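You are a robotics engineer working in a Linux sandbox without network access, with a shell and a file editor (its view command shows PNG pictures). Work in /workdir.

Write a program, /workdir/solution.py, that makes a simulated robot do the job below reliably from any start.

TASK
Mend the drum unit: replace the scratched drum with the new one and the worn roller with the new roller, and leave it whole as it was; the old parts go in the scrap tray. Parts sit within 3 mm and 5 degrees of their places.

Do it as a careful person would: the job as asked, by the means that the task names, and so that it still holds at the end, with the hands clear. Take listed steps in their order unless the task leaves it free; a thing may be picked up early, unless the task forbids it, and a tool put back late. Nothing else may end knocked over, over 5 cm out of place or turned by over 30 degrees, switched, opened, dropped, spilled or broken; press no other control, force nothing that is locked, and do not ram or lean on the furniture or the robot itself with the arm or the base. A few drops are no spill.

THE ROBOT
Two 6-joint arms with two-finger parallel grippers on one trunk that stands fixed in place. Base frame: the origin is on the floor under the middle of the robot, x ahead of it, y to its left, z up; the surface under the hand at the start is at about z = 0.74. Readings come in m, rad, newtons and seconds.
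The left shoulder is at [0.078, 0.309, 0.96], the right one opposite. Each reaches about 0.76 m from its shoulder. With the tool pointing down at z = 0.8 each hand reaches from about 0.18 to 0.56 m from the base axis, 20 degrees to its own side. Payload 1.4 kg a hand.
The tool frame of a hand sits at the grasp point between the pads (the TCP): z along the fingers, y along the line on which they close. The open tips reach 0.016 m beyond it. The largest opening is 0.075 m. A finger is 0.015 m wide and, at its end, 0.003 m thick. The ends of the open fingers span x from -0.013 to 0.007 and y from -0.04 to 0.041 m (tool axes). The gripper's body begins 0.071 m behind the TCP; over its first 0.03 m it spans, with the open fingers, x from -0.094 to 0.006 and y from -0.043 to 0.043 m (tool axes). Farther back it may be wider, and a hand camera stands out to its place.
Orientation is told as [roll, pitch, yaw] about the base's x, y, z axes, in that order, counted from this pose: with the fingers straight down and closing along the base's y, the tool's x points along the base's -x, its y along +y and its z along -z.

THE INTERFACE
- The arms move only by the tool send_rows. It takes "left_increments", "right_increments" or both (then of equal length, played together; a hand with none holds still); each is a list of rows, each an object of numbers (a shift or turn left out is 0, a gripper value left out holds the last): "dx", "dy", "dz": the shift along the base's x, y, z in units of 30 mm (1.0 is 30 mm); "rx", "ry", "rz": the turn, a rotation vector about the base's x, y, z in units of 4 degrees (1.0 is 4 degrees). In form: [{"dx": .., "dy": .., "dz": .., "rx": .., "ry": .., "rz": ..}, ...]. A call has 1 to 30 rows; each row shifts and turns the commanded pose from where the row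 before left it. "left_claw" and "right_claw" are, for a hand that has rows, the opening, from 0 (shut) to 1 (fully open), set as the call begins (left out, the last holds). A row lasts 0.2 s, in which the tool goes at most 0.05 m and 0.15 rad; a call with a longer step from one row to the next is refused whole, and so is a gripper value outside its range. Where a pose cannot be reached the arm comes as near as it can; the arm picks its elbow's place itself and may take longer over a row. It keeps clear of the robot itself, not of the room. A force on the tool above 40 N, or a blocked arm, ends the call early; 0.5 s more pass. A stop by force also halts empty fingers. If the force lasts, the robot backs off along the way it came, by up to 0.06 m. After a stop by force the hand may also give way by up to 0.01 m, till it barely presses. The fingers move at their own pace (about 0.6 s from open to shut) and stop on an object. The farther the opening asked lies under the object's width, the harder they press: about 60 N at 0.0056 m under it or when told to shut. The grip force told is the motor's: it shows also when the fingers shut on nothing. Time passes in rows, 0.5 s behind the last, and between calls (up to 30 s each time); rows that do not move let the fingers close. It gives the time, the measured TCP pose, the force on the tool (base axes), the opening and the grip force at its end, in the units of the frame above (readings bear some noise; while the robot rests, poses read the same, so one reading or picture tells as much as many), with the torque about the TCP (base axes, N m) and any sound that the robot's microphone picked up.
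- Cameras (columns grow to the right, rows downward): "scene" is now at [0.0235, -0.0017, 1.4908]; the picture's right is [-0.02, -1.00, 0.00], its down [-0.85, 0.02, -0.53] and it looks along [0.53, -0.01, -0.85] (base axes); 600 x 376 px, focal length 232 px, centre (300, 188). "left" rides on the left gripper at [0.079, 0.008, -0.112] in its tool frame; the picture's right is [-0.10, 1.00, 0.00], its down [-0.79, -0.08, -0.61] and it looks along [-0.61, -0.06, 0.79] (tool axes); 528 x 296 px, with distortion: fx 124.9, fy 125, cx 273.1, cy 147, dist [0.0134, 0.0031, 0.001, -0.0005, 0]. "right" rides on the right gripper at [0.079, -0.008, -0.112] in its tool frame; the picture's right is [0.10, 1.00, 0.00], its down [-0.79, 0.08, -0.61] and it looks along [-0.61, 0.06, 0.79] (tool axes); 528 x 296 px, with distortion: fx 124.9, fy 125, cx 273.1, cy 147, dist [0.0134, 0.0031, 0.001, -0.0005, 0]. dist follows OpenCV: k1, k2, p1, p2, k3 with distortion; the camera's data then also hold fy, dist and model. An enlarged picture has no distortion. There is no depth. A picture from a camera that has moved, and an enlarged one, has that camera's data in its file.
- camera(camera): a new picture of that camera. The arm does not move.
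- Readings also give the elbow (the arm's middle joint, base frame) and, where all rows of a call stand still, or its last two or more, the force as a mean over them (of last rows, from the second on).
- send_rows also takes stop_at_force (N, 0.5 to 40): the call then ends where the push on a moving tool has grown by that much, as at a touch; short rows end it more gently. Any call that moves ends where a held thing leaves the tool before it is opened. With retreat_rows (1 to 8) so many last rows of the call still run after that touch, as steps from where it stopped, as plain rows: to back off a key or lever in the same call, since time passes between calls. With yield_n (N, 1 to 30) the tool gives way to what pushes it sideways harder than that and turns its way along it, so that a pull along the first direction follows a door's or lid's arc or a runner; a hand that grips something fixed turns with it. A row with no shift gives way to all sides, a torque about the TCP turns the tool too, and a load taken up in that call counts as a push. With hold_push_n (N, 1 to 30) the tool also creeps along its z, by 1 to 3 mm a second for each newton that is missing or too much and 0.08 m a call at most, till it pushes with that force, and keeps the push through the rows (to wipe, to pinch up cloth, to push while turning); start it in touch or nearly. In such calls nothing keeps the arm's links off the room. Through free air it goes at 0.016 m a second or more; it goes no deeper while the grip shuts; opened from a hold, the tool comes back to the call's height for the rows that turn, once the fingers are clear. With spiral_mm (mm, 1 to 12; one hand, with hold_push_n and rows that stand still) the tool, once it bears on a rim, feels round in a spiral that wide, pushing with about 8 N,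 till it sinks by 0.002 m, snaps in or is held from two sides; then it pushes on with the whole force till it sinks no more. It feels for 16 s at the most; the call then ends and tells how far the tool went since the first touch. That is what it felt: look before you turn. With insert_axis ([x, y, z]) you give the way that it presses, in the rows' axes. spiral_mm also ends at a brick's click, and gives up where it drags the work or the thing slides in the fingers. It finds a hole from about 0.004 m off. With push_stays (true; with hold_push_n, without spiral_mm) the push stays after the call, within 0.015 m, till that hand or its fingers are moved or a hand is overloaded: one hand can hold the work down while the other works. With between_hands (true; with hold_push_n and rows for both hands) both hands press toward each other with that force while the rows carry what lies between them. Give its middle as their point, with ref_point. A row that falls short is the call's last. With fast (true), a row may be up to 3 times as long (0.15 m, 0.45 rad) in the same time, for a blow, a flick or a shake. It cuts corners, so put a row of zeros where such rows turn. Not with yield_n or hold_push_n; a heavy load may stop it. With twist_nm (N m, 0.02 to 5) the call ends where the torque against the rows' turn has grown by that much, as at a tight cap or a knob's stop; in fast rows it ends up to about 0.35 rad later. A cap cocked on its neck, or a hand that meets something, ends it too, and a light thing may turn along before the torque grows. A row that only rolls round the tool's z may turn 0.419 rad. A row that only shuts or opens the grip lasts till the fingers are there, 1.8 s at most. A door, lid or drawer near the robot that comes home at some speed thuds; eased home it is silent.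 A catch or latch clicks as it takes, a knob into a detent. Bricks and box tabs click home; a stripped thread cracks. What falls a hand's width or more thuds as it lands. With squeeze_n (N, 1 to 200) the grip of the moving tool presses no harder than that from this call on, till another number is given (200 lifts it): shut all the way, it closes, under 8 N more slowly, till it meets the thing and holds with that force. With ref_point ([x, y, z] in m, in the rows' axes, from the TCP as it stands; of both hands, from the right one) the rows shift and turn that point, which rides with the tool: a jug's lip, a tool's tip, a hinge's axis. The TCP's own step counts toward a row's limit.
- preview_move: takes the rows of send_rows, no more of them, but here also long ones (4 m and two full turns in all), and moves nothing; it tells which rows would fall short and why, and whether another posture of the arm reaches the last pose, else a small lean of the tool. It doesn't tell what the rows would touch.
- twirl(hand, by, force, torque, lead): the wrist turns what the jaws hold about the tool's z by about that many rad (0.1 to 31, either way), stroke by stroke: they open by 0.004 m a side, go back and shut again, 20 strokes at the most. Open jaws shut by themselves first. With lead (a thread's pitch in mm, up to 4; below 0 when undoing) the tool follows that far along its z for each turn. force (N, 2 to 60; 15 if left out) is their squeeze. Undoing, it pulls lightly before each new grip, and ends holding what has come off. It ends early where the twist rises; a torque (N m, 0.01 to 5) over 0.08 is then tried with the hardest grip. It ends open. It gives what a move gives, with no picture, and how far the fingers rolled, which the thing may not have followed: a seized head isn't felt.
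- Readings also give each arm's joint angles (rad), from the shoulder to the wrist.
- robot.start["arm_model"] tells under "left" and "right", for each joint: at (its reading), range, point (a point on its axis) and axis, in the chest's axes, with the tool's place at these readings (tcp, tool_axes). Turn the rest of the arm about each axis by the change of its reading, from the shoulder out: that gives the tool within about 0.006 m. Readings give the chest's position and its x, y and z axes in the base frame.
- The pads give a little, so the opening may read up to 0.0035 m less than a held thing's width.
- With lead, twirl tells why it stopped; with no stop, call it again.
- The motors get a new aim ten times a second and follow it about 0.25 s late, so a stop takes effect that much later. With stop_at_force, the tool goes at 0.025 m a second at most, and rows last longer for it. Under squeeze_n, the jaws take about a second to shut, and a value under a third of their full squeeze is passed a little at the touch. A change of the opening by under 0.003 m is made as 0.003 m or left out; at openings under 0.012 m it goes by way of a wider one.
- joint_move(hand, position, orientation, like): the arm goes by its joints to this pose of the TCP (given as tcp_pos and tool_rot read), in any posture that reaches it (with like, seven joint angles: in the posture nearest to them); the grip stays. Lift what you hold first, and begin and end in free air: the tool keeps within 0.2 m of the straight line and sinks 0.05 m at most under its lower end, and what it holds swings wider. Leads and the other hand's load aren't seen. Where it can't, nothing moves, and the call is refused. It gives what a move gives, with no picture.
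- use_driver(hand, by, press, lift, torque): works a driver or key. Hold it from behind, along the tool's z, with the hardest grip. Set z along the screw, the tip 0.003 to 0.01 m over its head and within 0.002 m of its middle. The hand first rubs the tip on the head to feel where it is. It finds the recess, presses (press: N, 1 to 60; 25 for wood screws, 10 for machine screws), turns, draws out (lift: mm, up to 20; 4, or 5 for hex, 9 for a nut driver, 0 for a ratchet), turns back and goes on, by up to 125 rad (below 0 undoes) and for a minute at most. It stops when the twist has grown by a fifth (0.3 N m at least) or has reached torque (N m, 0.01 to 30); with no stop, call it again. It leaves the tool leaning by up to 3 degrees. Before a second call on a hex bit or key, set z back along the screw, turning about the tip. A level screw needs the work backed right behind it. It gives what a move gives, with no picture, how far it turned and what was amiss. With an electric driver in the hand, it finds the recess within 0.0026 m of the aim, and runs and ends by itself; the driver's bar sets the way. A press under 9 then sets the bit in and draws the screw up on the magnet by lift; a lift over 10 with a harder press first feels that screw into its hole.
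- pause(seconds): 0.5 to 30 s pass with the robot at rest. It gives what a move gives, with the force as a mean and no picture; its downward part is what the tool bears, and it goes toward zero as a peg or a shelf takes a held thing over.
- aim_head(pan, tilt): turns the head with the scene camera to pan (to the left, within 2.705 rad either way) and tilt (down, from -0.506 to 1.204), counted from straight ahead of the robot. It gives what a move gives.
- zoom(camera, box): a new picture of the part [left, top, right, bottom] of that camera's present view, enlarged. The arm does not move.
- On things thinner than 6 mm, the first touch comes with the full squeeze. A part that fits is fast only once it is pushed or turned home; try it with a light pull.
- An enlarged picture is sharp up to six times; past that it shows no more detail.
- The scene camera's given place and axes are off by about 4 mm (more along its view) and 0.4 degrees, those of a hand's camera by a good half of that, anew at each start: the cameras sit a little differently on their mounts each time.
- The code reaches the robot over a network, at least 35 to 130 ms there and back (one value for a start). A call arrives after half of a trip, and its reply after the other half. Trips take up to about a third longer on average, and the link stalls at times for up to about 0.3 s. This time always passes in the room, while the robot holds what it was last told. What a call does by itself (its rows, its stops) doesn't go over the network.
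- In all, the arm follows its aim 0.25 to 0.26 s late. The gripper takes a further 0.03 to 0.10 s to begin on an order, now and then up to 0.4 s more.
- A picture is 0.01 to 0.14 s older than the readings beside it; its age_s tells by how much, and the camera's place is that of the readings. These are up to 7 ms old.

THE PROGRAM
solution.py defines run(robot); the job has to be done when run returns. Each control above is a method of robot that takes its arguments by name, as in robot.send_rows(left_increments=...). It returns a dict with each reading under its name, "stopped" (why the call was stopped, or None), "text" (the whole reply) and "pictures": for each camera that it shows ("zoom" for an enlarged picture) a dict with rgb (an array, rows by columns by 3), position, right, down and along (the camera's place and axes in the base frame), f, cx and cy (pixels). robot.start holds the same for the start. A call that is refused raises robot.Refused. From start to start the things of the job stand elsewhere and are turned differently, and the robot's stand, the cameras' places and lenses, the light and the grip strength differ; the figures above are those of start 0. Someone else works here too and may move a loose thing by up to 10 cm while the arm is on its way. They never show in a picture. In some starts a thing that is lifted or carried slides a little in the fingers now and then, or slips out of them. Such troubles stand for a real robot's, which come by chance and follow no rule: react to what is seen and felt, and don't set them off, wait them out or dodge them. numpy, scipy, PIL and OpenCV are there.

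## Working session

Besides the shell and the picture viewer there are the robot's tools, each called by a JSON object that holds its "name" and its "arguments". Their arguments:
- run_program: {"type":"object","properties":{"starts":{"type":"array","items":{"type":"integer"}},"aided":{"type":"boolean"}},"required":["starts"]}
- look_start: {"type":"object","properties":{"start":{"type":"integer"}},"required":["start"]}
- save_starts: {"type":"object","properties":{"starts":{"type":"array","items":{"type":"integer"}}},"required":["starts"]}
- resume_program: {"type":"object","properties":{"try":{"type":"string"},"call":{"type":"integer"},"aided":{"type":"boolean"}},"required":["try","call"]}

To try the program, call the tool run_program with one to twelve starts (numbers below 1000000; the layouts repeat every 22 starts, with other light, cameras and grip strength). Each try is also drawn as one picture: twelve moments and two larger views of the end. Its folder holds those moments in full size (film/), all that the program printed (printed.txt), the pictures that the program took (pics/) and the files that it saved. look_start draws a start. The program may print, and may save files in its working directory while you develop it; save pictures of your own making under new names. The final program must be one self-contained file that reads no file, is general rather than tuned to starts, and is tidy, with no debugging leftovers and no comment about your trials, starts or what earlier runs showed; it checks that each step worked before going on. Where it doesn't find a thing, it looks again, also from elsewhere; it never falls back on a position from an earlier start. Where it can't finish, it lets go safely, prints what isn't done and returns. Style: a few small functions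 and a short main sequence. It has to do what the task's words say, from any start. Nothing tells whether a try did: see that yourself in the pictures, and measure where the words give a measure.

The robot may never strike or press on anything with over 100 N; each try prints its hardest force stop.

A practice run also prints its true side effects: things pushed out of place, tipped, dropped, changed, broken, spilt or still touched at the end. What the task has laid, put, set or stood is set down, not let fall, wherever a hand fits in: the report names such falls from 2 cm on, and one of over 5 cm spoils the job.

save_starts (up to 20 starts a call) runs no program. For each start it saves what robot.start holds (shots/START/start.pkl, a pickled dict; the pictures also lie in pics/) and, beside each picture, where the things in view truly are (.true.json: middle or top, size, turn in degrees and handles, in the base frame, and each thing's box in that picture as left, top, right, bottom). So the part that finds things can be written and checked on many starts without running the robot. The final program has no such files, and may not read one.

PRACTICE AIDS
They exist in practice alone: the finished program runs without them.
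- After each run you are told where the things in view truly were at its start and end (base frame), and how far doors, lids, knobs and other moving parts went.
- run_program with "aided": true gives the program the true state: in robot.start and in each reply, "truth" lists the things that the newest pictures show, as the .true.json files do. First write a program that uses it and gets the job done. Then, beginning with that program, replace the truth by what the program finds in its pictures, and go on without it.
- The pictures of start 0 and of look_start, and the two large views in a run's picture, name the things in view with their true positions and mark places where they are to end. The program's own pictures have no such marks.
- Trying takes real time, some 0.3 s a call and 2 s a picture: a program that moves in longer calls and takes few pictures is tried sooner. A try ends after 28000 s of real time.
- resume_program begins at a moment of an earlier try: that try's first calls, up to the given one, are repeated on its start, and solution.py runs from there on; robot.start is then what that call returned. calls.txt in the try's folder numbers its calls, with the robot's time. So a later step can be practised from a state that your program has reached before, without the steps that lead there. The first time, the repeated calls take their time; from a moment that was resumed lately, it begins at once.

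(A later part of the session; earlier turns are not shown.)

```bash
cd /workdir; cat src/c_vision.py src/d_arm.py
```

```text
# ---------------------------------------------------------------- fitting shapes to pictures

COLOURS = {'ground': (112, 114, 104), 'black': (38, 36, 38), 'rubber': (25, 24, 25), 'grey': (115, 112, 100),
           'white': (205, 198, 182), 'ivory': (190, 182, 165), 'bone': (190, 182, 165),
           'steel': (140, 128, 120), 'amber': (110, 85, 35), 'orange': (205, 105, 35),
           'teal': (25, 125, 100), 'red': (115, 35, 32)}
HUES = {'orange': (1, -0.3, -0.7), 'red': (1, -0.6, -0.6), 'teal': (-1, 0.65, 0.35)}
PALE = {'ground', 'grey', 'ivory', 'bone', 'steel'}
EDGE_BIAS, EDGE_STEP, REACHES, VOTE_REACH = 2.0, 2.5, (8, 6, 4, 3, 2, 1.5, 1), 28


class View:
    """An undistorted picture and the body of the camera that took it."""

    def __init__(self, picture, camera):
        self.rgb, self.focal, self.camera = picture['rgb'], picture['f'], camera
        self.centre = np.array([picture['cx'], picture['cy']]) - 0.5
        self.size = np.array(self.rgb.shape[1::-1])
        self.image = cv2.GaussianBlur(self.rgb.astype(np.float32), (0, 0), 0.8)
        self.edges = functools.cache(self.edges)

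    def pixels(self, points):
        """Where points, given in the camera's frame, show."""
        return points[..., :2] / np.maximum(points[..., 2:], 0.1) * self.focal + self.centre

    def rays(self, pixels):
        return np.c_[(pixels - self.centre) / self.focal, np.ones(len(pixels))]

    def sample(self, pixels, image=None):
        pixels = pixels.astype(np.float32)
        return cv2.remap(self.image if image is None else image, pixels[..., 0], pixels[..., 1], cv2.INTER_LINEAR,
                         borderMode=cv2.BORDER_REPLICATE)

    def edges(self, way, red, green, blue, either, reach):
        """A map, at half size, of whether there is an edge within reach that faces a way and falls off along a colour."""
        shade = cv2.pyrDown(self.image @ np.float32((red, green, blue)))
        right, down = cv2.Sobel(shade, -1, 1, 0) / 8, cv2.Sobel(shade, -1, 0, 1) / 8
        slope, across = -np.cos(way) * right - np.sin(way) * down, np.sin(way) * right - np.cos(way) * down
        step = max(EDGE_STEP, 6 * np.median(abs(slope)))
        strength = np.tanh((((abs(slope) if either else slope) - 1.5 * abs(across)).clip(0) / step) ** 3)
        return cv2.GaussianBlur(cv2.dilate(strength, np.ones((int(reach) | 1,) * 2)), (0, 0), reach / 3)

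    def cover(self, bodies):
        """A mask of the pixels on or next to the bodies."""
        mask = np.zeros(self.size[::-1], np.uint8)
        for solid, frame in self.pieces(bodies):
            corners = np.clip(self.pixels(carry(frame, solid.corners)), -5000, 5000)
            cv2.fillConvexPoly(mask, cv2.convexHull(corners.round().astype(np.int32)), 1)
        return cv2.dilate(mask, np.ones((7, 7))) > 0

    def pieces(self, bodies):
        """The solids of the bodies, each with its pose in the camera's frame."""
        frames = [inv(self.camera.pose) @ body.pose for body in bodies]
        return [(solid, frame) for body, frame in zip(bodies, frames) for solid in body.solids]


def first_met(pieces, rays):
    """For each ray of a camera, the number of the nearest piece on it, or -1. The robot counts a little larger."""
    nearest, which = np.full(len(rays), np.inf), np.full(len(rays), -1)
    for number, (solid, frame) in enumerate(pieces):
        normals = solid.planes[:, :3] @ frame[:3, :3].T
        slopes = rays @ normals.T + 1e-12
        depths = (normals @ frame[:3, 3] - solid.planes[:, 3] + 2 * (solid.colour == 'robot')) / slopes
        entry = np.where(slopes < 0, depths, 0).max(1)
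        met = (entry > 0) & (entry < np.where(slopes > 0, depths, np.inf).min(1)) & (entry < nearest)
        nearest[met], which[met] = entry[met], number
    return which


def silhouette(view, solid, frame):
    """Points along a solid's outline in the camera's frame, and their outward normals in the picture."""
    facing = solid.sides @ inv(frame)[:, 3]
    starts, ends = carry(frame, solid.ends[facing[:, 0] * facing[:, 1] < 0]).transpose(1, 0, 2)
    lengths = norm(ends - starts, axis=1) * view.focal / np.maximum(np.minimum(starts, ends)[:, 2], 50)
    counts = np.clip(lengths / 4 + 0.5, 1, 120).astype(int)
    edge = np.repeat(np.arange(len(counts)), counts)
    along = (np.arange(len(edge)) - (np.cumsum(counts) - counts)[edge] + 0.5) / counts[edge]
    points = starts[edge] + (ends - starts)[edge] * along[:, None]
    normals = np.cross(starts, ends)[edge]
    normals = -np.sign(normals @ carry(frame, solid.corners.mean(0)))[:, None] * normals[:, :2]
    pixels = view.pixels(points)
    inside = (points[:, 2] > 20) & (pixels > 4).all(1) & (pixels < view.size - 5).all(1)
    return points[inside], (normals / norm(normals, axis=1)[:, None])[inside]


def contrast(inner, outer):
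    """The direction in colour along which one side of an edge stands out, and whether it may also go the other way."""
    step = np.subtract(COLOURS[inner], COLOURS[outer])
    for name, hue in HUES.items():
        if name in (inner, outer) and {inner, outer} != {'teal', 'black'}:
            step = np.multiply(hue, 1 if name == inner else -1)
            break
    either = {inner, outer} <= PALE or {inner, outer} == {'black', 'rubber'}
    return np.r_[np.ones(3) / 3 ** 0.5 if either else step / norm(step), either]


def outline(view, subjects, others):
    """The edges of the subjects that a view should show: their points, normals, contrasts and owners."""
    found = [silhouette(view, *piece) for piece in view.pieces(subjects)]
    piece = np.repeat(np.arange(len(found)), [len(points) for points, _ in found])
    points, normals = (np.vstack(part) for part in zip(*found))
    pieces = view.pieces([*subjects, *others])
    colours = np.array([solid.colour for solid, _ in pieces] + ['ground'])
    owners = np.array([number for number, body in enumerate(subjects) for _ in body.solids])
    pixels = np.vstack([view.pixels(points) + side * normals for side in (-2, 2)])
    inner, outer = first_met(pieces, view.rays(pixels)).reshape(2, -1)
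    shown = (inner == piece) & (colours[outer] != 'robot') & (colours[outer] != colours[piece])
    pairs = list(zip(colours[piece[shown]], colours[outer[shown]]))
    table = {pair: contrast(*pair) for pair in set(pairs)}
    return points[shown], normals[shown], np.array([table[pair] for pair in pairs]), owners[piece[shown]]


def find_edges(view, pixels, normals, contrasts, reach):
    """How far along each normal the picture's edge lies, and how strong it is."""
    offsets = np.arange(-reach - 1, reach + 1.01, 0.5)
    line = pixels[:, None] + offsets[None, :, None] * normals[:, None]
    across = (normals[:, ::-1] * [1, -1])[:, None]
    profile = sum(view.sample(line + side * across) for side in (-1.5, 0, 1.5)) / 3
    slope = np.einsum('nsc,nc->ns', profile[:, :-2] - profile[:, 2:], contrasts[:, :3])
    slope = np.where(contrasts[:, 3:], abs(slope), slope)
    peaks = (slope[:, 1:-1] >= slope[:, :-2]) & (slope[:, 1:-1] > slope[:, 2:])
    scores = peaks * slope[:, 1:-1] * np.exp(-0.5 * (offsets[2:-2] / (0.8 * reach)) ** 2)
    best = scores.argmax(1)
    before, peak, after = (slope[np.arange(len(best)), best + k] for k in range(3))
    offset = offsets[best + 2] + 0.25 * (before - after) / np.minimum(before - 2 * peak + after, -1e-6)
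    seen = scores.max(1) > 0
    return offset * seen, peak * seen


def pixel_slopes(view, points, normals, body):
    """How far edge points move along their normals as they follow a body's shifts and turns in its level axes."""
    frame = inv(view.camera.pose) @ level(body.pose)
    gradient = np.c_[normals, -(normals * points[:, :2]).sum(1) / points[:, 2]] * view.focal / points[:, 2:]
    gradient = gradient @ frame[:3, :3]
    return np.c_[gradient, np.cross(carry(inv(frame), points), gradient)]


def vote(view, subjects, others):
    """The level motion of the subjects that lays their outlines on the most edges; ends count as much as sides."""
    points, normals, contrasts, _ = outline(view, subjects, others)
    if len(points) < 8:
        return np.eye(4)
    frame = level(subjects[0].pose)
    slopes = pixel_slopes(view, points, normals, subjects[0])[:, :2] ** 2
    weights = (slopes / (1 + slopes.sum(0))).sum(1)
    ways = np.round(np.arctan2(normals[:, 1], normals[:, 0]) / np.pi * 8) % 16 * np.pi / 8
    kinds, kind = np.unique(np.c_[ways, contrasts], axis=0, return_inverse=True)
    reach = round(7 * view.focal / np.median(points[:, 2]) + 0.5) / 5
    maps = np.array([view.edges(*kind, reach) for kind in kinds])
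    shifts = np.array(list(itertools.product(*[np.linspace(-VOTE_REACH, VOTE_REACH, 21)] * 2, [0])))
    seen, results = inv(view.camera.pose) @ frame, []
    for angle in np.linspace(-12, 12, 13):
        turned = carry(seen @ turn('z', angle) @ inv(seen), points)
        pixels = np.clip(view.pixels(turned + (shifts @ seen[:3, :3].T)[:, None]) / 2, 0, view.size / 2 - 1).astype(int)
        scores = maps[kind, pixels[..., 1], pixels[..., 0]] @ weights
        scores *= 1 - 0.03 * ((shifts / VOTE_REACH) ** 2).sum(1) - 0.03 * (angle / 12) ** 2
        results.append((scores.max(), pose(shifts[scores.argmax()]) @ turn('z', angle)))
    return frame @ max(results, key=lambda result: result[0])[1] @ inv(frame)


def fit(views, subjects, others, doubts, reaches=REACHES):
    """Move the bodies in doubt till the subjects' outlines lie on the edges in the views.

    doubts gives for each such body how far it may be off along (mm) and about (degrees) its level axes.
    Each round looks for edges within the next of the reaches (mm), and allows for blur making a subject
    look thicker or thinner. The other bodies only hide things. Gives each subject's match: the share of
    its outline that was found at its ends or along its sides, whichever is less.
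    """
    spread = (np.array(list(doubts.values())) * np.r_[1, 1, 1, np.radians([1, 1, 1])]).ravel() + 1e-6
    change = np.zeros(len(spread))
    for reach in reaches:
        matrix, vector, tally = np.diag(spread ** -2), -change / spread ** 2, np.zeros((len(subjects), 2, 2))
        for view in views:
            points, normals, contrasts, owners = outline(view, subjects, others)
            scale = view.focal / np.median(points[:, 2]) if len(points) else np.inf
            if reach * scale > 45:
                continue
            window = max(round(reach * scale), 3)
            offset, strength = find_edges(view, view.pixels(points), normals, contrasts, window)
            weight = (strength > 3) / (1 + (offset / (0.3 * window)) ** 2) ** 2 / (0.5 * window) ** 2
            slopes = np.hstack([pixel_slopes(view, points, normals, body) * np.array(
                [subject.rides(body) - view.camera.rides(body) for subject in subjects])[owners, None]
                for body in doubts])
            matrix += slopes.T @ (slopes * weight[:, None])
            vector += slopes.T @ (offset * weight)
            found = (strength > 3) & (abs(offset) < max(1.5, 0.7 * scale))
            for number, subject in enumerate(subjects):
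                own = owners == number
                pull, total = slopes.T @ (own * weight), own @ weight + EDGE_BIAS ** -2
                matrix -= np.outer(pull, pull) / total
                vector -= pull * (offset @ (own * weight)) / total
                ways = pixel_slopes(view, points, normals, subject)[:, :2] ** 2
                tally[number] += np.array([found & own, own]) @ (ways / ways.sum(1)[:, None])
        step = np.linalg.solve(matrix, vector)
        change += step
        for body, part in zip(doubts, step.reshape(-1, 6)):
            axes = inv(body.pose) @ level(body.pose)
            body.local = body.local @ axes @ twist(part) @ inv(axes)
    return dict(zip(subjects, (tally[:, 0] / (tally[:, 1] + 3)).min(1)))


def evidence(view, subjects, others):
    """By how much the outline of the subjects that lies on edges of a view outweighs the rest of it."""
    points, normals, contrasts, _ = outline(view, subjects, others)
    if not len(points):
        return 0
    scale = view.focal / np.median(points[:, 2])
    offset, strength = find_edges(view, view.pixels(points), normals, contrasts, max(round(1.2 * scale), 3))
    return (np.tanh((strength / 4) ** 2) * np.exp(-0.5 * (offset / max(1.5, 0.6 * scale)) ** 2) - 0.4).sum()


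# ---------------------------------------------------------------- searching pictures

CELL = 2
GRID = np.stack(np.meshgrid(*(np.arange(-size, size, CELL) + middle for middle, size in zip(AREA_MIDDLE, AREA_EXTENT)),
                            indexing='ij'), -1).astype(float)


def cells(points):
    """The indices of points in a map of the work area."""
    found = np.clip(np.round((points[..., :2] - GRID[0, 0]) / CELL), 0, np.subtract(GRID.shape[:2], 1))
    return tuple(np.moveaxis(found.astype(int), -1, 0))


def top_view(view, image, height):
    """An image in a view's pixels as a map of a level plane over the work area."""
    return view.sample(view.pixels(carry(inv(view.camera.pose) @ shift(z=height), GRID @ np.eye(2, 3))), image)


class Ground:
    """Maps of the table from an overview: how bright it is, where plain, and how far from the nearest thing or edge."""

    def __init__(self, view, right_end):
        self.view, image = view, top_view(view, view.image, TABLE)
        shade, window = np.log(cv2.GaussianBlur(image, (0, 0), 1.2) + 15), np.ones((5, 5))
        rough = (cv2.dilate(shade, window) - cv2.erode(shade, window)).max(-1) > 0.13
        self.brightness = image.mean(-1) / np.percentile(image.mean(-1), 75)
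        self.plain = (self.brightness > 0.5) & (np.ptp(shade, axis=-1) < 0.5)
        free = np.pad(~rough & self.plain & (GRID > (215, right_end)).all(-1), 1).astype(np.uint8)
        self.room = CELL * cv2.distanceTransform(free, cv2.DIST_L2, 5)[1:-1, 1:-1]

    def change(self, view):
        """How much each pixel of a later overview differs."""
        return abs(np.log((view.image + 15) / (self.view.image + 15))).max(-1)


def likeness(image, colour):
    """How strongly each pixel leans towards a colour."""
    total = image.sum(-1) + 30
    if colour in HUES:
        return (image @ np.array(HUES[colour], np.float32)) / total
    return np.log(total) if colour == 'ivory' else -np.log(total)


def bars(scores, length, width, count):
    """The best places (x, y, heading) for a bar that stands out from its surroundings in a map of scores."""
    long, wide, found = round(length / CELL), round(width / CELL), []
    side, band = int(np.hypot(*scores.shape)), max(3, wide // 2)
    for angle in np.arange(0, 180, max(3, 400 / length)):
        warp = cv2.getRotationMatrix2D((scores.shape[1] / 2, scores.shape[0] / 2), -angle, 1)
        warp[:, 2] += (side - np.array(scores.shape[::-1])) / 2
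        turned = cv2.warpAffine(scores, warp, (side, side), borderMode=cv2.BORDER_REPLICATE)
        along, across = cv2.blur(turned, (band, long)), cv2.blur(turned, (wide, band))
        flanks = np.maximum(*(np.roll(along, way * ((wide + band) // 2 + 2), 1) for way in (-1, 1)))
        ends = np.maximum(*(np.roll(across, way * ((long + band) // 2 + 2), 0) for way in (-1, 1)))
        response = cv2.blur(turned, (wide, long)) - 0.75 * flanks - 0.25 * ends
        rows, columns = np.nonzero(response == cv2.dilate(response, np.ones((long | 1, 2 * wide + 1))))
        spots = np.c_[columns, rows, np.ones(len(rows))] @ cv2.invertAffineTransform(warp).T
        found += [(response[row, column], *(GRID[0, 0] + spot[::-1] * CELL), angle)
                  for row, column, spot in zip(rows, columns, spots)
                  if (spot > 0).all() and (spot < scores.shape[::-1]).all()]
    best = []
    for _, x, y, angle in sorted(found, reverse=True):
        if len(best) < count and all(np.hypot(x - other[0], y - other[1]) > max(width, length / 6) for other in best):
            best.append((x, y, angle))
    return best


# ---------------------------------------------------------------- the arms

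def finger(side, sections, colour):
    """A finger from its cross-sections (z, back edge, thickness)."""
    return [Solid([(x, side * y, z) for z, back, thick in pair for x in (back, 7.3) for y in (0, thick)], colour)
            for pair in zip(sections, sections[1:])]


FINGER_SECTIONS = (16, -4, 2.8), (-6, -22, 6.9), (-45, -56, 22), (-71, -82, 28)
FINGERS = {side: finger(side, FINGER_SECTIONS, 'robot') for side in (-1, 1)}
PALM = [block((-94, 7), (-45, 45), (-101, -60), 'robot'), block((-80, -8), (-36, 36), (-205, -100), 'robot'),
        block((74, 104), (-22, 22), (-138, -108), 'robot'), block((-8, 75), (-12, 12), (-130, -116), 'robot')]
FINGER_SKIN, PALM_SKIN = skin(FINGERS[1], 5), skin(PALM, 12)
HAND_SKIN = np.vstack([(0, 0, 16), PALM_SKIN])
UPPER_ARM, FOREARM, WRIST = 264.0, 252.2, 74.0
LINKS = [block((-40, length + 40), (-40, 40), (-40, 40), 'robot') for length in (UPPER_ARM, FOREARM, WRIST)]
LINK_SKINS = [skin([link], 20) for link in LINKS]
TOOL = shift(44, 0, 166.3)
JOINT_LIMITS = np.array([(-2.5, 2.5), (-3.1, 0.48), (0.26, 2.8), (-1.29, 1.77), (-1.53, 1.53), (-2.05, 2.05)])
STIFFNESS = np.array([230, 280, 180, 12, 12, 13]) * 1000
STILL = np.zeros(6)
DETOURS = [pose(carry(turn('z', way), (90, 0, 20))) for way in range(0, 360, 45)]


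def as_rows(steps):
    return [dict(zip(('dx', 'dy', 'dz', 'rx', 'ry', 'rz'), [*step[:3] / 30, *np.degrees(step[3:]) / 4]))
            for step in steps]


def thinned(path):
    return [path[round(index)] for index in np.linspace(0, len(path) - 1, 20)]


def is_passable(robot, paths):
    """Whether the robot would let its arms follow these paths together."""
    rows = {f'{arm.name}_increments': as_rows(map(between, path, path[1:])) for arm, path in paths.items()}
    return 'would fall short' not in robot.preview_move(**rows)['text']


def camera_pose(picture):
    axes = Rotation.from_matrix(np.c_[picture['right'], picture['down'], picture['along']])
    return pose(np.array(picture['position']) * 1000, axes.as_matrix())


class Arm:
    """One arm. Its hand is where the motors say, corrected by what its camera has shown."""

    def __init__(self, robot, name, readings):
        self.robot, self.name, self.readings = robot, name, readings
        self.side = 1 if name == 'left' else -1
        self.base = np.array(readings['chest position']) * 1000 + (60, 300 * self.side, 0)
        self.home = shift(250, 420 * self.side, 980) @ DOWN
        self.place_error, self.joint_error = np.zeros(3), np.zeros(6)
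        self.aim, self.snapped = self.told, False
        self.other = self.load = self.touch = None
        self.hand = Body(PALM, self.told)
        self.camera = Body([], inv(self.told) @ camera_pose(robot.start['pictures'][name]), self.hand)

    def read(self, what):
        return self.readings[f'{self.name}_{what}']

    @property
    def told(self):
        axes = Rotation.from_euler('xyz', self.read('tool_rot')).as_matrix()
        return pose(np.array(self.read('tcp_pos')) * 1000, axes) @ DOWN

    @property
    def pose(self):
        return pose(self.place_error) @ self.forward(self.joints(self.told) + self.joint_error)

    @property
    def gap(self):
        return self.read('finger_gap') * 1000

    def learn(self):
        """Correct the readings so that they give the hand's fitted pose."""
        for _ in range(3):
            joints = self.joints(self.told) + self.joint_error
            turns = [between(self.forward(joints), self.forward(joints + 0.01 * row))[3:] for row in np.eye(6)[3:]]
            self.joint_error[3:] += 0.01 * np.linalg.solve(np.transpose(turns), between(self.pose, self.hand.pose)[3:])
            self.place_error += between(self.pose, self.hand.pose)[:3]

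    def joints(self, target):
        """The six joint angles that reach a pose."""
        x, y, z = target[:3, 3] - target[:3, :3] @ TOOL[:3, 3] - self.base
        swing = np.arctan2(y, x)
        ahead, aside = np.array([[x, y], [-y, x]]) / np.hypot(x, y) @ target[:2, :3]
        pitch = np.arctan2(-target[2, 2], ahead[2])
        out, down = np.hypot(x, y) - 20 - WRIST * np.cos(pitch), -z - WRIST * np.sin(pitch)
        stretch = (out ** 2 + down ** 2 - UPPER_ARM ** 2 - FOREARM ** 2) / (2 * UPPER_ARM * FOREARM)
        bend = np.arccos(max(min(stretch, 1), -1))
        lift = np.arctan2(down, out) - np.arctan2(FOREARM * np.sin(bend), UPPER_ARM + FOREARM * np.cos(bend))
        return np.array([swing, lift, bend, pitch - lift - bend, np.arcsin(aside[2]), np.arctan2(*aside[:2])])

    def frames(self, joints):
        """The poses of the three links and of the tool."""
        swing, lift, bend, pitch, side, roll = np.degrees(joints)
        upper = pose(self.base) @ turn('z', swing) @ shift(20) @ turn('y', lift)
        fore = upper @ shift(UPPER_ARM) @ turn('y', bend)
        wrist = fore @ shift(FOREARM) @ turn('y', pitch)
        return upper, fore, wrist, wrist @ shift(WRIST) @ turn('z', side) @ turn('y', 90) @ turn('z', roll) @ TOOL

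    def forward(self, joints):
        return self.frames(joints)[-1]

    def motors(self, target):
        """What the motors read with the hand truly at a pose."""
        return self.joints(pose(-self.place_error) @ target) - self.joint_error

    def margin(self, target):
        """How far (rad) the joints stay from their limits at a pose."""
        joints = self.motors(target)
        stretch = 1.6 * (np.cos(JOINT_LIMITS[2, 0]) - np.cos(joints[2]))
        return min((joints - JOINT_LIMITS[:, 0]).min(), (JOINT_LIMITS[:, 1] - joints).min(), stretch)

    def bodies(self, frame=None):
        """The palm, fingers and links, as they are or with the hand at another pose."""
        hand = self.hand if frame is None else Body(PALM, frame)
        return [hand, *(Body(solids, shift(y=side * self.gap / 2), hand) for side, solids in FINGERS.items()),
                *(Body([solid], link) for solid, link in zip(LINKS, self.frames(self.joints(hand.pose))))]

    def skin(self, frame):
        """Points on the palm and links with the hand at a pose."""
        links = zip(self.frames(self.joints(frame)), LINK_SKINS)
        return np.vstack([carry(frame, PALM_SKIN), *(carry(*link) for link in list(links)[1:])])

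    def send(self, steps, gap=None, **options):
        """Play steps of the tool and note what came of them; tells if all were played."""
        if gap is not None:
            options[self.name + '_claw'] = float(np.clip(gap / 75, 0, 1))
        for first in range(0, len(steps), 30):
            batch = steps[first:first + 30]
            reply = self.robot.send_rows(**{self.name + '_increments': as_rows(batch)}, **options)
            self.readings.update(reply)
            sounds = re.findall(r'\b(snap|pop)\b', reply['text'])
            self.snapped = sounds[-1] == 'snap' if sounds else self.snapped
            short = re.search(r'out of reach\D*(\d+)', reply['text'])
            played = batch[:int(short[1]) - 1] if short else batch
            self.aim = self.told if reply['stopped'] else moved(self.aim, sum(played, STILL))
            if short or reply['stopped']:
                break
        self.hand.local = self.pose
        if self.load and self.gap < 5:
            part, self.load = self.load, None
            part.lose()
            raise Trouble(f'the {part.name} slipped out')
        return not (short or reply['stopped'])

    def way(self, target):
        return between(self.told, self.forward(self.motors(target)))

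    def step(self, change, pace=25, after=(), **options):
        """Move straight by a shift and turn, at most pace mm a row."""
        change = np.r_[change, STILL][:6]
        count = int(max(norm(change[:3]) / pace, norm(change[3:]) / 0.12)) + 1
        return self.send([change / count] * count + list(after), **options)

    def go(self, target, **options):
        return self.step(self.way(target), **options)

    def settle(self, target, tolerance=0.7, **options):
        """Move to a pose and nudge the arm, which friction holds back, till it is there."""
        self.go(target, **options)
        for nudge in range(7):
            error = self.way(target)
            if norm(error * (1, 1, 0.5, 80, 80, 80)) < tolerance or self.force() > 8:
                break
            if norm(error[:3]) > (15 if nudge else 30):
                raise Trouble('the arm was held up')
            self.step(0.8 * error, after=[STILL])
        self.aim = self.told

    def route(self, stops, load=HAND_SKIN):
        """A path through stops on which all joints turn evenly, but that the load's points (tool frame) do not dip."""
        path = [self.told]
        for stop in stops:
            start, end = self.joints(path[-1]), self.motors(stop)
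            leg = [self.forward(joints) for joints in np.linspace(start, end, int(abs(end - start).max() / 0.06) + 2)]
            lowest = np.array([carry(frame, load)[:, 2].min() for frame in leg])
            leg = [shift(z=dip) @ frame for dip, frame in zip(np.maximum(min(lowest[[0, -1]]) - lowest, 0), leg)]
            path += [self.forward(np.clip(self.joints(frame), *JOINT_LIMITS.T)) for frame in leg[1:]]
        return path

    def crowding(self, path, load):
        """A cost for how near a path comes to the other arm and its load."""
        bodies = self.other.bodies() + [self.other.load] * bool(self.other.load)
        skins = (np.vstack([self.skin(frame), carry(frame, load)]) for frame in path)
        return sum(max(80 - min(body.distance(points) for body in bodies), 0) ** 3 for points in skins)

    def travel(self, target, load=HAND_SKIN, **options):
        """Move to a pose, by a detour if that keeps better clear of the other arm."""
        paths = [self.route([target], load)]
        if self.crowding(paths[0], load):
            vias = [detour @ end for end in (self.pose, target) for detour in DETOURS]
            paths += [self.route([via, target], load) for via in vias if self.margin(via) > 0.05]
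            paths.sort(key=lambda path: self.crowding(path, load))
            paths = [next((path for path in paths if is_passable(self.robot, {self: thinned(path)})), paths[0])]
        self.send(list(map(between, paths[0], paths[0][1:])), **options)

    def bearing(self, frame, force):
        """Where the soft joints must be aimed for the fingertips, at a pose, to bear straight down with a force."""
        joints = self.joints(frame)
        heights = np.array([carry(self.forward(joints + row), (0, 0, 14))[2] for row in np.eye(7, 6, -1) / 1000])
        return self.forward(joints - force * 1000 * (heights[1:] - heights[0]) / STIFFNESS)

    def press(self, force):
        """Go down till something is met, and bear on it with a force or till it snaps home."""
        for _ in range(8):
            if self.force() > 4:
                break
            self.step([0, 0, -2], after=[STILL] * 2)
        self.touch, load = shift(z=1.5) @ self.aim, self.force()
        while 4 < self.force() < force - 3 and load < 1.4 * force and not self.snapped:
            load += np.clip(0.6 * (force - self.force()), 3, 6)
            if not self.step(between(self.aim, self.bearing(self.told, load)), pace=4, after=[STILL] * 2):
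                break

    def ease(self, rest=0):
        """Take back a press, but for a rest (mm)."""
        if self.touch is not None:
            way = between(self.aim, self.touch)
            self.step(way * max(1 - rest / norm(way[:3]), 0), pace=6)
        self.touch = None

    def grip(self, gap, **options):
        return self.send([STILL], gap, **options)

    def force(self):
        """The upward force on the tool."""
        return self.read('wrist_force')[2]
```

```bash
cd /workdir; cat src/e_bench.py src/f_plan.py
```

```text
# ---------------------------------------------------------------- knowing where things are

HAND_WINDOW = np.array([[-1.3, -1.18], [1.3, 0.28]])
SLIDES, LEVEL, FALLEN = (8, 8, 0, 0, 0, 6), (8, 8, 6, 0, 0, 6), (8, 8, 6, 10, 10, 6)
STANDS, RESTS, HELD = (8, 8, 1, 1, 1, 6), (8, 8, 8, 0, 0.5, 4), (3, 3, 3, 2, 2, 2)
HAND_BY_UNIT, HAND_BY_PART = (6, 6, 6, 3, 3, 3), (2, 2, 3, 0.5, 0.5, 0.5)
SEEN, SURE = 0.45, 0.72
RACK = 12

Sighting = namedtuple('Sighting', 'weight match pose askew')


def box_points(middle, extent, height=TABLE):
    return np.array([(*np.add(middle, np.multiply(extent, signs)), height)
                     for signs in itertools.product((-1, 1), repeat=2)])


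class Bench:
    """The robot, the things of the job and the ways of looking at them."""

    def __init__(self, robot):
        self.robot, self.lenses = robot, robot.start['pictures']
        readings = dict(robot.start)
        self.arms = [Arm(robot, name, readings) for name in ('left', 'right')]
        self.arms[0].other, self.arms[1].other = self.arms[::-1]
        self.scene, self.scene_doubt, self.grounds, self.tried = None, (0, 0, 6, 0.2, 0.2, 0.2), [], Counter()
        self.housing, self.tray = Thing('housing', HOUSING), Thing('scrap tray', TRAY)
        self.guard, self.clips = guard_part(), [clip_part(-1), clip_part(1)]
        self.old_drum, self.new_drum = drum_part('scratched drum'), drum_part('new drum')
        self.worn_roller = roller_part('worn roller', WORN_ROLLER)
        self.new_roller = roller_part('new roller', NEW_ROLLER)
        self.parts = [self.guard, *self.clips, self.old_drum, self.worn_roller, self.new_drum, self.new_roller]
        for part in self.parts[:-2]:
            part.parent, part.local, part.known = self.housing, part.seat, True

    def besides(self, *things):
        """The other things whose poses are known."""
        return [other for other in (self.housing, self.tray, *self.parts) if other.known and other not in things]

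    def group(self, thing):
        """A thing with all that is fixed to it."""
        root = self.housing if thing.rides(self.housing) else thing
        return [root, *(other for other in self.besides(root) if other.rides(root))]

    def others(self, subjects):
        """All that may hide the subjects."""
        return self.besides(*subjects) + [body for arm in self.arms for body in arm.bodies()]

    def view(self, arm, points):
        """An enlarged picture of points, from an arm's camera or else from the head."""
        name, camera = (arm.name, arm.camera) if arm else ('scene', self.scene)
        lens = self.lenses[name]
        centre, size = np.array([lens['cx'], lens['cy']]), np.array(lens['rgb'].shape[1::-1])
        local = carry(inv(camera.pose), points)
        rays = local[:, :2] / np.maximum(local[:, 2:], 1)
        pixels = np.clip((np.clip(rays, *HAND_WINDOW) if arm else rays) * lens['f'] + centre, 0, size)
        span = np.clip((np.ptp(pixels, axis=0) / size).max(), 1 / 6, 1) * size
        corner = np.clip((pixels.max(0) + pixels.min(0) - span) / 2, 0, size - span)
        box = [round(edge) for edge in (*corner, *(corner + span))]
        return View(self.robot.zoom(camera=name, box=box)['pictures']['zoom'], camera)

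    def overview(self, arm=None):
        return self.view(arm, box_points(AREA_MIDDLE, AREA_EXTENT))

    def view_of(self, arm, bodies, border):
        corners = np.vstack([body.corners for body in bodies])
        return self.view(arm, np.vstack([corners + way * border for way in (*np.eye(3)[:2], *-np.eye(3)[:2])]))

    def map_ground(self):
        """Take a new overview of the table; the first one is kept too."""
        self.grounds = [Ground(self.overview(), self.tray.corners[:, 1].min()), *self.grounds[-1:]]

    def seek(self, views, subjects, doubts):
        """Fit the bodies in doubt, if need be after a vote on the first; they stay put unless the first subject shows.

        Gives that subject's match.
        """
        start, results = [body.local for body in doubts], []
        group, mover = self.group(subjects[0]), next(iter(doubts))
        for voting, reaches in ((False, REACHES), (True, REACHES[2:]), (True, REACHES)):
            if voting:
                motion = vote(views[0], group, self.others(group))
                mover.local = (motion if mover is group[0] else inv(motion)) @ mover.local
            match = fit(views, subjects, self.others(subjects), doubts, reaches)[subjects[0]]
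            results.append((match, [body.local for body in doubts]))
            for body, local in zip(doubts, start):
                body.local = local
            if match > SURE:
                break
        match, fitted = max(results, key=lambda result: result[0])
        for body, local in zip(doubts, fitted if match > SEEN else start):
            body.local = local
        return match

    def look(self, arm, thing, detail=None):
        """Fit how the hand stands to a thing and how its load sits in it; tells if the thing is there."""
        group = self.group(thing)
        root, subjects = group[0], group + [arm.load] * bool(arm.load)
        views = [self.view_of(arm, group, 20)]
        if root in (self.housing, self.tray):
            views.append(self.view_of(None, subjects, 20))
            self.seek(views[1:], group, {root: SLIDES})
            doubts = {arm.hand: HAND_BY_UNIT, root: SLIDES}
        else:
            doubts = {root: root.doubt(FALLEN) if root.askew else RESTS if root.round else STANDS, arm.hand: HAND_BY_PART}
        if detail is not None and (root is self.housing or root.round):
            views.append(self.view(arm, box_points(detail[:2], (25, 25), detail[2])))
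        if arm.load:
            doubts[arm.load] = HELD
        match = self.seek(views, subjects, doubts)
        arm.learn()
        return match > SEEN

    def inspect(self, arm):
        """Fit how an arm's load sits in its hand."""
        part, before = arm.load, arm.load.local
        if fit([self.view_of(arm, [part], 15)], [part], self.others([part]), {part: HELD}, REACHES[1:])[part] < SEEN:
            part.local = before

    def watch(self, thing, arm=None, least=SEEN):
        """Fit a thing, about where it was, in a close picture from the head or an arm; tells if it is there."""
        group = self.group(thing)
        doubts = {thing: RESTS if thing.round else LEVEL if arm else SLIDES, self.scene: self.scene_doubt}
        return self.seek([self.view_of(arm, group, 25)], group, doubts) > least

    def spot(self, thing):
        """Where on the table the head sees a thing, and the heading of its length."""
        eye, middle = self.scene.pose[:3, 3], thing.corners.mean(0)
        return *(middle + (middle - eye) * thing.height() / (eye - middle)[2])[:2], heading(thing.pose)

    def spots(self, thing, arm):
        """Spots at which a thing may lie: where it was, where the table has changed and where its colour shows."""
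        marker, view = self.guard if self.guard.rides(thing) else thing, self.overview(arm)
        solid = marker.solids[0]
        length, width, _ = solid.high - solid.low
        height = carry(thing.rests[0] @ inv(thing.pose) @ marker.pose, solid.corners)[:, 2].mean() + 6 * thing.round
        changes = [] if arm or solid.colour in HUES else [ground.change(view) for ground in self.grounds]
        taken = view.cover(self.others([self.housing, self.tray, *self.group(thing)]) if changes else self.twins(thing))
        taken[[0, -1]] = taken[:, [0, -1]] = True
        found = [self.spot(thing)] * bool(self.grounds)
        for scores in (*changes, likeness(view.image, solid.colour)):
            found += bars(top_view(view, np.where(taken, np.median(scores), scores), TABLE + height), length, width, 4)
        return found

    def twins(self, thing):
        """The things that a thing may be mistaken for."""
        return [other for other in self.besides(thing) if other.solids is thing.solids or other.round and thing.round]

    def guesses(self, thing, spot, heights):
        """Poses in which a thing may lie at a spot: on the table, a rod on its rack, or askew at these heights."""
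        small, eye = thing in self.clips, self.scene.pose[:3, 3]
        turns = range(0, 360, 20) if small else (0,) if thing.round else (0, 180)
        tilts, rolls = (0,) if small else range(-12, 13, 6), (-30, 0, 30) if thing is self.guard else (0,)
        stances = [(0, 0, 0), *[(RACK, 0, 0)] * thing.round, *itertools.product(heights, tilts, rolls)]
        for (height, tilt, roll), extra, rest in itertools.product(stances, turns, thing.rests):
            place = shift(*(spot[:2] + (eye[:2] - spot[:2]) * height / (eye[2] - TABLE)), TABLE + height)
            yield place @ turn('z', spot[2] + extra) @ turn('y', tilt) @ turn('x', roll) @ rest, height in heights

    def sight(self, view, thing, guess, askew):
        """What a view tells of a thing near a guessed pose. One that lies free on the table counts as likelier."""
        group, start = self.group(thing), thing.local
        thing.local, others = guess, self.others(group)
        thing.local = vote(view, group, others) @ guess
        match = fit([view], group, others, {thing: thing.doubt(FALLEN if askew else LEVEL)}, REACHES[2:])[thing]
        own = view.cover([thing])
        weight = evidence(view, group, others) * (1 + match) / 2
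        weight *= (own & ~view.cover(self.twins(thing))).sum() > 0.3 * own.sum()
        fitted, height = thing.local, thing.height()
        thing.local = shift(z=-height) @ fitted
        touches = thing in self.parts and thing.gap_to(self.besides(thing)) == 0
        if askew or touches or thing in self.parts and height > (3 if thing.round else 9):
            thing.local = shift(z=max(-height, 0)) @ fitted
            weight *= 1 if thing.round and not askew else 0.88 - abs(height) / 1000
        sighting, thing.local = Sighting(weight, match, thing.local, askew), start
        return sighting

    def best_sighting(self, thing, arm, spot, heights):
        """The likeliest pose of a thing near a spot, and the view that shows it."""
        guesses = list(self.guesses(thing, spot, heights))
        view = self.view_of(arm, [Body(body.solids, guess @ inv(thing.pose) @ body.pose)
                                  for guess, _ in (guesses[0], guesses[-1]) for body in self.group(thing)], 35)
        return max((self.sight(view, thing, *guess) for guess in guesses), key=lambda found: found.weight), view

    def search(self, thing, arm=None):
        """Look for a thing all over the table, from the head or from an arm; tells if it was found."""
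        heights = range(4, 70, 12) if self.grounds and thing in self.parts else ()
        start, sightings = thing.local, []
        for spot in self.spots(thing, arm):
            sightings.append(self.best_sighting(thing, arm, spot, heights)[0])
            sightings.sort(key=lambda sighting: -sighting.weight)
            if sightings[0].match > SURE and sightings[0].weight > 10:
                break
        for weight, _, thing.local, thing.askew in sightings[:2]:
            if weight > 5 and self.watch(thing, arm, SEEN + 0.1):
                thing.known = True
                return True
        thing.local = start
        return False

    def lies(self, part):
        """Whether the head's camera sees a loose part where and how it was left."""
        if not part.known or part.parent or not self.watch(part):
            return False
        if part.round:
            return True
        best, view = self.best_sighting(part, None, self.spot(part), ())
        return 1.25 * evidence(view, [part], self.others([part])) > best.weight

    def seated(self, part):
        """Whether the head's camera sees a part in its seat; if so, it is taken to be there."""
        if any(other.parent is self.housing and (other.seat == part.seat).all() for other in self.twins(part)):
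            return False
        before, part.parent, part.local = (part.parent, part.local), self.housing, part.seat
        view = self.view_of(None, [part], 15)
        match = fit([view], [part], self.others([part]), {part: (1, 1, 1, 1, 1, 1)}, REACHES[2:])[part]
        there = match > (0.2 if part.round else 0.5) and self.misfit(part, part.seat).max() < 5
        part.parent, part.local = (self.housing, part.seat) if there else before
        part.known |= there
        return there

    def misfit(self, part, seat):
        """How far the ends of a part are from those of a seat, along the housing's axes."""
        ends = np.array([part.solids[0].low, part.solids[0].high]) * (1, not part.round, 0)
        return abs(carry(inv(self.housing.pose) @ part.pose, ends) - carry(seat, ends)).max(0)

    def align_camera(self, arm):
        """Find where a hand's camera sits on its mount from how it sees the open fingertips."""
        tips, roots = ([Body(finger(side, sections, colour), shift(y=side * arm.gap / 2), arm.hand) for side in (-1, 1)]
                       for sections, colour in ((FINGER_SECTIONS[:2], 'black'), (FINGER_SECTIONS[1:], 'robot')))
        before = arm.camera.local
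        matches = fit([self.view_of(arm, tips, 8)], tips, roots, {arm.camera: (3, 3, 5, 0, 0, 0)})
        if min(matches.values()) < 0.45:
            arm.camera.local = before
            return False
        return True


# ---------------------------------------------------------------- choosing hands and grips

HOVER = 55
HOLD_FORCE, PULL_FORCE, PUSH_FORCE, UNIT_WEIGHT = 28, 9, 29, 5.5
EASY_LEANS, STEEP_LEANS = (-13, 43), (-53, 58)

Grip = namedtuple('Grip', 'frame width')
Plan = namedtuple('Plan', 'cost arm grip stance')
Hold = namedtuple('Hold', 'cost arm frame skin')
Place = namedtuple('Place', 'cost pose leans tilts force', defaults=(STEEP_LEANS, (0,), 0))


def tip_pose(lean, depth):
    """The tool leaning towards x, with the fingertips' lowest corner depth under the origin."""
    corner = max(7.3 * np.sin(np.radians(lean)), -4 * np.sin(np.radians(lean)))
    return turn('y', -lean) @ DOWN @ shift(-1.5, 0, (depth - 0.8 * corner) / np.cos(np.radians(lean)) - 16)


def finger_skin(frame, gap):
    return np.vstack([carry(frame, (FINGER_SKIN + (0, gap / 2, 0)) * (1, side, 1)) for side in (-1, 1)])


@functools.cache
def grips(part):
    """Ways to hold a part: the tool's pose in the part's frame and the width between the pads."""
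    found, body = [], Body(part.solids, np.eye(4))
    flips, leans = ((0,), range(-10, 45, 5)) if part.round else ((0, 180), range(-180, 180, 5))
    for site, flip, lean in itertools.product(part.sites, flips, leans):
        slant = (lean + 45) % 90 - 45
        frame = site.frame @ turn('z', flip) @ turn('y', slant - lean) @ tip_pose(slant, site.depth)
        if body.distance(finger_skin(frame, site.width + 12)) > 0.8 and body.distance(carry(frame, PALM_SKIN)) > 5:
            found.append(Grip(frame, site.width))
    return found


def stances(part, place, grip):
    """The poses in which a part fills a place or, once let go, sinks into it, each with a cost."""
    frame = place.pose
    if part.round:
        side = np.cross((0, 0, 1), frame[:3, 0])
        frame = pose(frame[:3, 3], np.c_[frame[:3, 0], side / norm(side), np.cross(frame[:3, 0], side / norm(side))])
        return [((roll / 40) ** 2, frame @ turn('z', flip) @ turn('x', roll))
                for flip in (0, 180) for roll in range(-40, 50, 10)]
    tilted = [moved(frame, np.r_[0, 0, 0, np.radians(tilt) * (frame @ grip.frame)[:3, 1]]) for tilt in place.tilts[1:]]
    return [(0, frame), *((0.6, shift(z=-part.height(stance)) @ stance) for stance in tilted)]


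def strain(arm, frame, force):
    """A cost for how near to its limits an arm works at a pose and above it, and how far it gives under a force."""
    margin = min(arm.margin(frame), arm.margin(shift(z=HOVER) @ frame))
    if margin < 0.1:
        return np.inf
    give = norm(between(frame, arm.bearing(frame, force))[:3]) if force else 0
    return 12 * max(0.4 - margin, 0) ** 2 + (give / 70) ** 2


def has_room(bench, arm, frame, gap, obstacles, play):
    """Whether the fingers, the palm and the links stay clear of the table and of what lies on it."""
    fingers, points = finger_skin(frame, gap), arm.skin(frame)
    low = points[points[:, 2] < TABLE + 35]
    return ((low[:, 2] > TABLE + 15).all() and (not len(low) or bench.grounds[0].plain[cells(low)].all())
            and fingers[:, 2].min() > TABLE - 2 + play and STAND.distance(points) > 5
            and all(body.distance(fingers) > play and body.distance(points) > 8 for body in obstacles))


def best_place(bench, arm, part, grip, places, play=0.8):
    """The cheapest of the places at which an arm can hold a part with a grip: the cost and the part's pose."""
    options = []
    for place in places:
        lean = np.degrees(np.arctan2(*-(place.pose @ grip.frame)[2, ::2]))
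        for cost, stance in stances(part, place, grip) if part.round or abs(lean) < 70 else ():
            frame = stance @ grip.frame
            lean = np.degrees(np.arctan2(*-frame[2, ::2]))
            if place.leans[0] < lean < place.leans[1] and abs(frame[2, 1]) < 0.7:
                cost += place.cost + ((lean - 8) / 50) ** 2 + (lean < EASY_LEANS[0]) + strain(arm, frame, place.force)
                options += [(cost, stance)] * bool(cost < np.inf)
    for cost, stance in sorted(options, key=lambda option: option[0])[:16]:
        if has_room(bench, arm, stance @ grip.frame, grip.width + 12, bench.besides(part), play):
            return cost, stance
    return np.inf, None


def kind(arm, frame):
    """What similar grips or holds have in common."""
    return arm, *frame[:3, 1].round()


def plans(bench, part, places):
    """Ways to take a part so that it can go to one of the places, best first."""
    found = []
    for arm, grip in itertools.product(bench.arms, grips(part)):
        taking, stance = best_place(bench, arm, part, grip, [Place(0, part.pose)])
        leaving, _ = best_place(bench, arm, part, grip, places if taking < np.inf else [])
        if leaving < np.inf:
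            narrow = grip.width < 15 and not part.round
            found.append(Plan(taking + leaving + 0.4 * narrow + bench.tried[kind(arm, grip.frame)], arm, grip, stance))
    return sorted(found, key=lambda plan: plan.cost)


def holds(part):
    """Ways to press on the hopper so that the housing stays down while a part is pulled: cost and tool pose."""
    for x, y in itertools.product((-117, -55, -25, 0, 25, 55, 117), (20, 33.5)):
        load = (HOLD_FORCE * np.array([x, y]) - PULL_FORCE * part.seat[:2, 3]) / (HOLD_FORCE + UNIT_WEIGHT - PULL_FORCE)
        tipping = (abs(load) / (139, 39)).max()
        if tipping < 1:
            for tilt, towards, spin in itertools.product((0, 12, 24, 36), range(0, 360, 45), range(0, 360, 45)):
                if tilt or not towards:
                    axes = turn('z', towards) @ turn('y', -tilt) @ turn('z', spin) @ DOWN
                    lowest = carry(axes, list(itertools.product((-4, 7.3), (-2.8, 2.8), [16])))
                    tip = lowest[lowest[:, 2] < lowest[:, 2].min() + 1].mean(0)
                    yield tipping ** 4 + (tilt / 60) ** 2, shift(x, y, 34.5) @ pose(-tip) @ axes


def usable_holds(bench, arm, part):
    """The holds that an arm has room for, each with points on the arm as it holds."""
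    for cost, hold in holds(part):
        there = shift(z=5) @ bench.housing.pose @ hold
        cost += strain(arm, there, HOLD_FORCE) + bench.tried[kind(arm, hold)]
        if cost < np.inf and has_room(bench, arm, there, 0, bench.besides(), play=3.5):
            if STAND.distance(arm.skin(arm.bearing(there, HOLD_FORCE + 6))) > 5:
                yield Hold(cost, arm, hold, np.vstack([arm.skin(there), carry(there, FINGER_SKIN)]))


def work_together(bench, plan, hold):
    """Whether one arm can pull at a part while the other holds the housing, with room to spare."""
    holding, pulling = bench.housing.pose @ hold.frame, plan.stance @ plan.grip.frame
    if any(body.distance(hold.skin) < 25 for rise in (0, HOVER) for body in plan.arm.bodies(shift(z=rise) @ pulling)):
        return False
    paths = {arm: thinned(arm.route([shift(z=HOVER) @ frame])) for arm, frame in ((hold.arm, holding), (plan.arm, pulling))}
    paths[hold.arm] += [hold.arm.bearing(hold.arm.forward(hold.arm.motors(holding)), HOLD_FORCE + 6)] * 3
    nearer = shift(y=-12 * plan.arm.side) @ plan.arm.forward(plan.arm.motors(pulling))
    paths[plan.arm] += [shift(z=rise) @ nearer for rise in (HOVER, HOVER / 2, 0)]
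    return is_passable(bench.robot, paths)


def plan_with_hold(bench, part, options):
    """The best plan for pulling a part, and the other arm's hold that keeps the housing down meanwhile."""
    usable = {arm: list(usable_holds(bench, arm, part)) for arm in bench.arms}
    pairs = [(plan, hold) for plan in options[:24] for hold in usable[plan.arm.other]]
    pairs.sort(key=lambda pair: pair[0].cost + pair[1].cost)
    return next((pair for pair in pairs if work_together(bench, *pair)), (None, None))


def table_places(bench, part, rest, count):
    """Free places on the table for a part to lie in a rest. Clips show best on dark ground."""
    ground, seat, found = bench.grounds[0], bench.housing.pose @ part.seat, []
    spots = GRID[::5, ::5][ground.room[::5, ::5] > 6]
    x, y = spots.T
    costs = (np.hypot(x - seat[0, 3], y - seat[1, 3]) / 500 + np.maximum(x - 480, 290 - x).clip(0) / 100
             + 2.5 * ground.brightness[cells(spots)] * (part in bench.clips))
    for turned in range(-180, 180, 15):
        rim = np.unique(np.round(carry(turn('z', heading(seat) + turned) @ rest, part.skin)[:, :2] / 4), axis=0) * 4
        room = ground.room[cells(spots[:, None] + rim)].min(1)
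        found.append(np.c_[costs + (45 - room).clip(0) / 25 + abs(turned) / 200, spots, 0 * x + turned][room > 6])
    found, places = np.vstack(found), []
    while len(found) and len(places) < count:
        cost, *best = found[found[:, 0].argmin()]
        frame = shift(*best[:2], TABLE) @ turn('z', heading(seat) + best[2]) @ rest
        places.append(Place(cost, frame, STEEP_LEANS, (0, -8, 8)))
        found = found[norm((found[:, 1:] - best) * (1, 1, 1.7), axis=1) > 45]
    return places


def parking_places(bench, part):
    return table_places(bench, part, part.rests[0], 60)


def stopovers(bench, part, places):
    """Places on the table, in any rest, from which a hand can take a part to one of the places."""
    onward = [(best_place(bench, arm, part, grip, places)[0], arm, grip)
              for arm, grip in itertools.product(bench.arms, grips(part))]
    onward, found = sorted((way for way in onward if way[0] < np.inf), key=lambda way: way[0]), []
    for place in (place for rest in part.rests for place in table_places(bench, part, rest, 120)):
        costs = (cost + best_place(bench, arm, part, grip, [Place(0, place.pose)])[0] for cost, arm, grip in onward)
        cost = next((cost for cost in costs if cost < np.inf), None)
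        if cost is not None:
            found.append(place._replace(cost=place.cost + cost))
    return found


def tray_places(bench, part):
    """Lanes along the scrap tray that are free for a rod."""
    lanes = [bench.tray.pose @ shift(0, y, 4) @ part.rests[0] for y in (-30, -20, 0, 20, 30)]
    gaps = [min([30] + [thing.distance(carry(lane, part.skin)) for thing in bench.besides(part, bench.tray)])
            for lane in lanes]
    return [Place(cost + (30 - gap) / 30, lane) for lane, gap, cost in zip(lanes, gaps, (0.1, 0, 0.6, 0, 0.1)) if gap > 3]


def seat_places(bench, part):
    turns = (0, 180) if part in bench.clips else (0,)
    return [Place(angle / 900, bench.housing.pose @ part.seat @ turn('z', angle), EASY_LEANS,
                  force=0 if part.round else PUSH_FORCE) for angle in turns]


def vantage(bench, x, y):
    """A free arm and a pose from which its camera looks down on a place."""
    options = []
    for arm, yaw, lean in itertools.product(bench.arms, range(-120, 121, 30), (0, 15, 30, 45)):
        frame = shift(x, y, TABLE) @ turn('z', yaw) @ turn('y', -lean) @ DOWN @ shift(-15, 0, -150 - lean / 2)
        if not arm.load and STAND.distance(arm.skin(frame)) > 10 and arm.margin(frame) > 0.1:
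            cost = 12 * max(0.4 - arm.margin(frame), 0) ** 2 + (lean / 40) ** 2 + abs(yaw) / 400
            options.append((cost + bench.tried[arm, yaw], arm, yaw, frame))
    if not options:
        raise Trouble('no hand can look there')
    _, arm, yaw, frame = min(options, key=lambda option: option[0])
    bench.tried[arm, yaw] += 1
    return arm, frame
```

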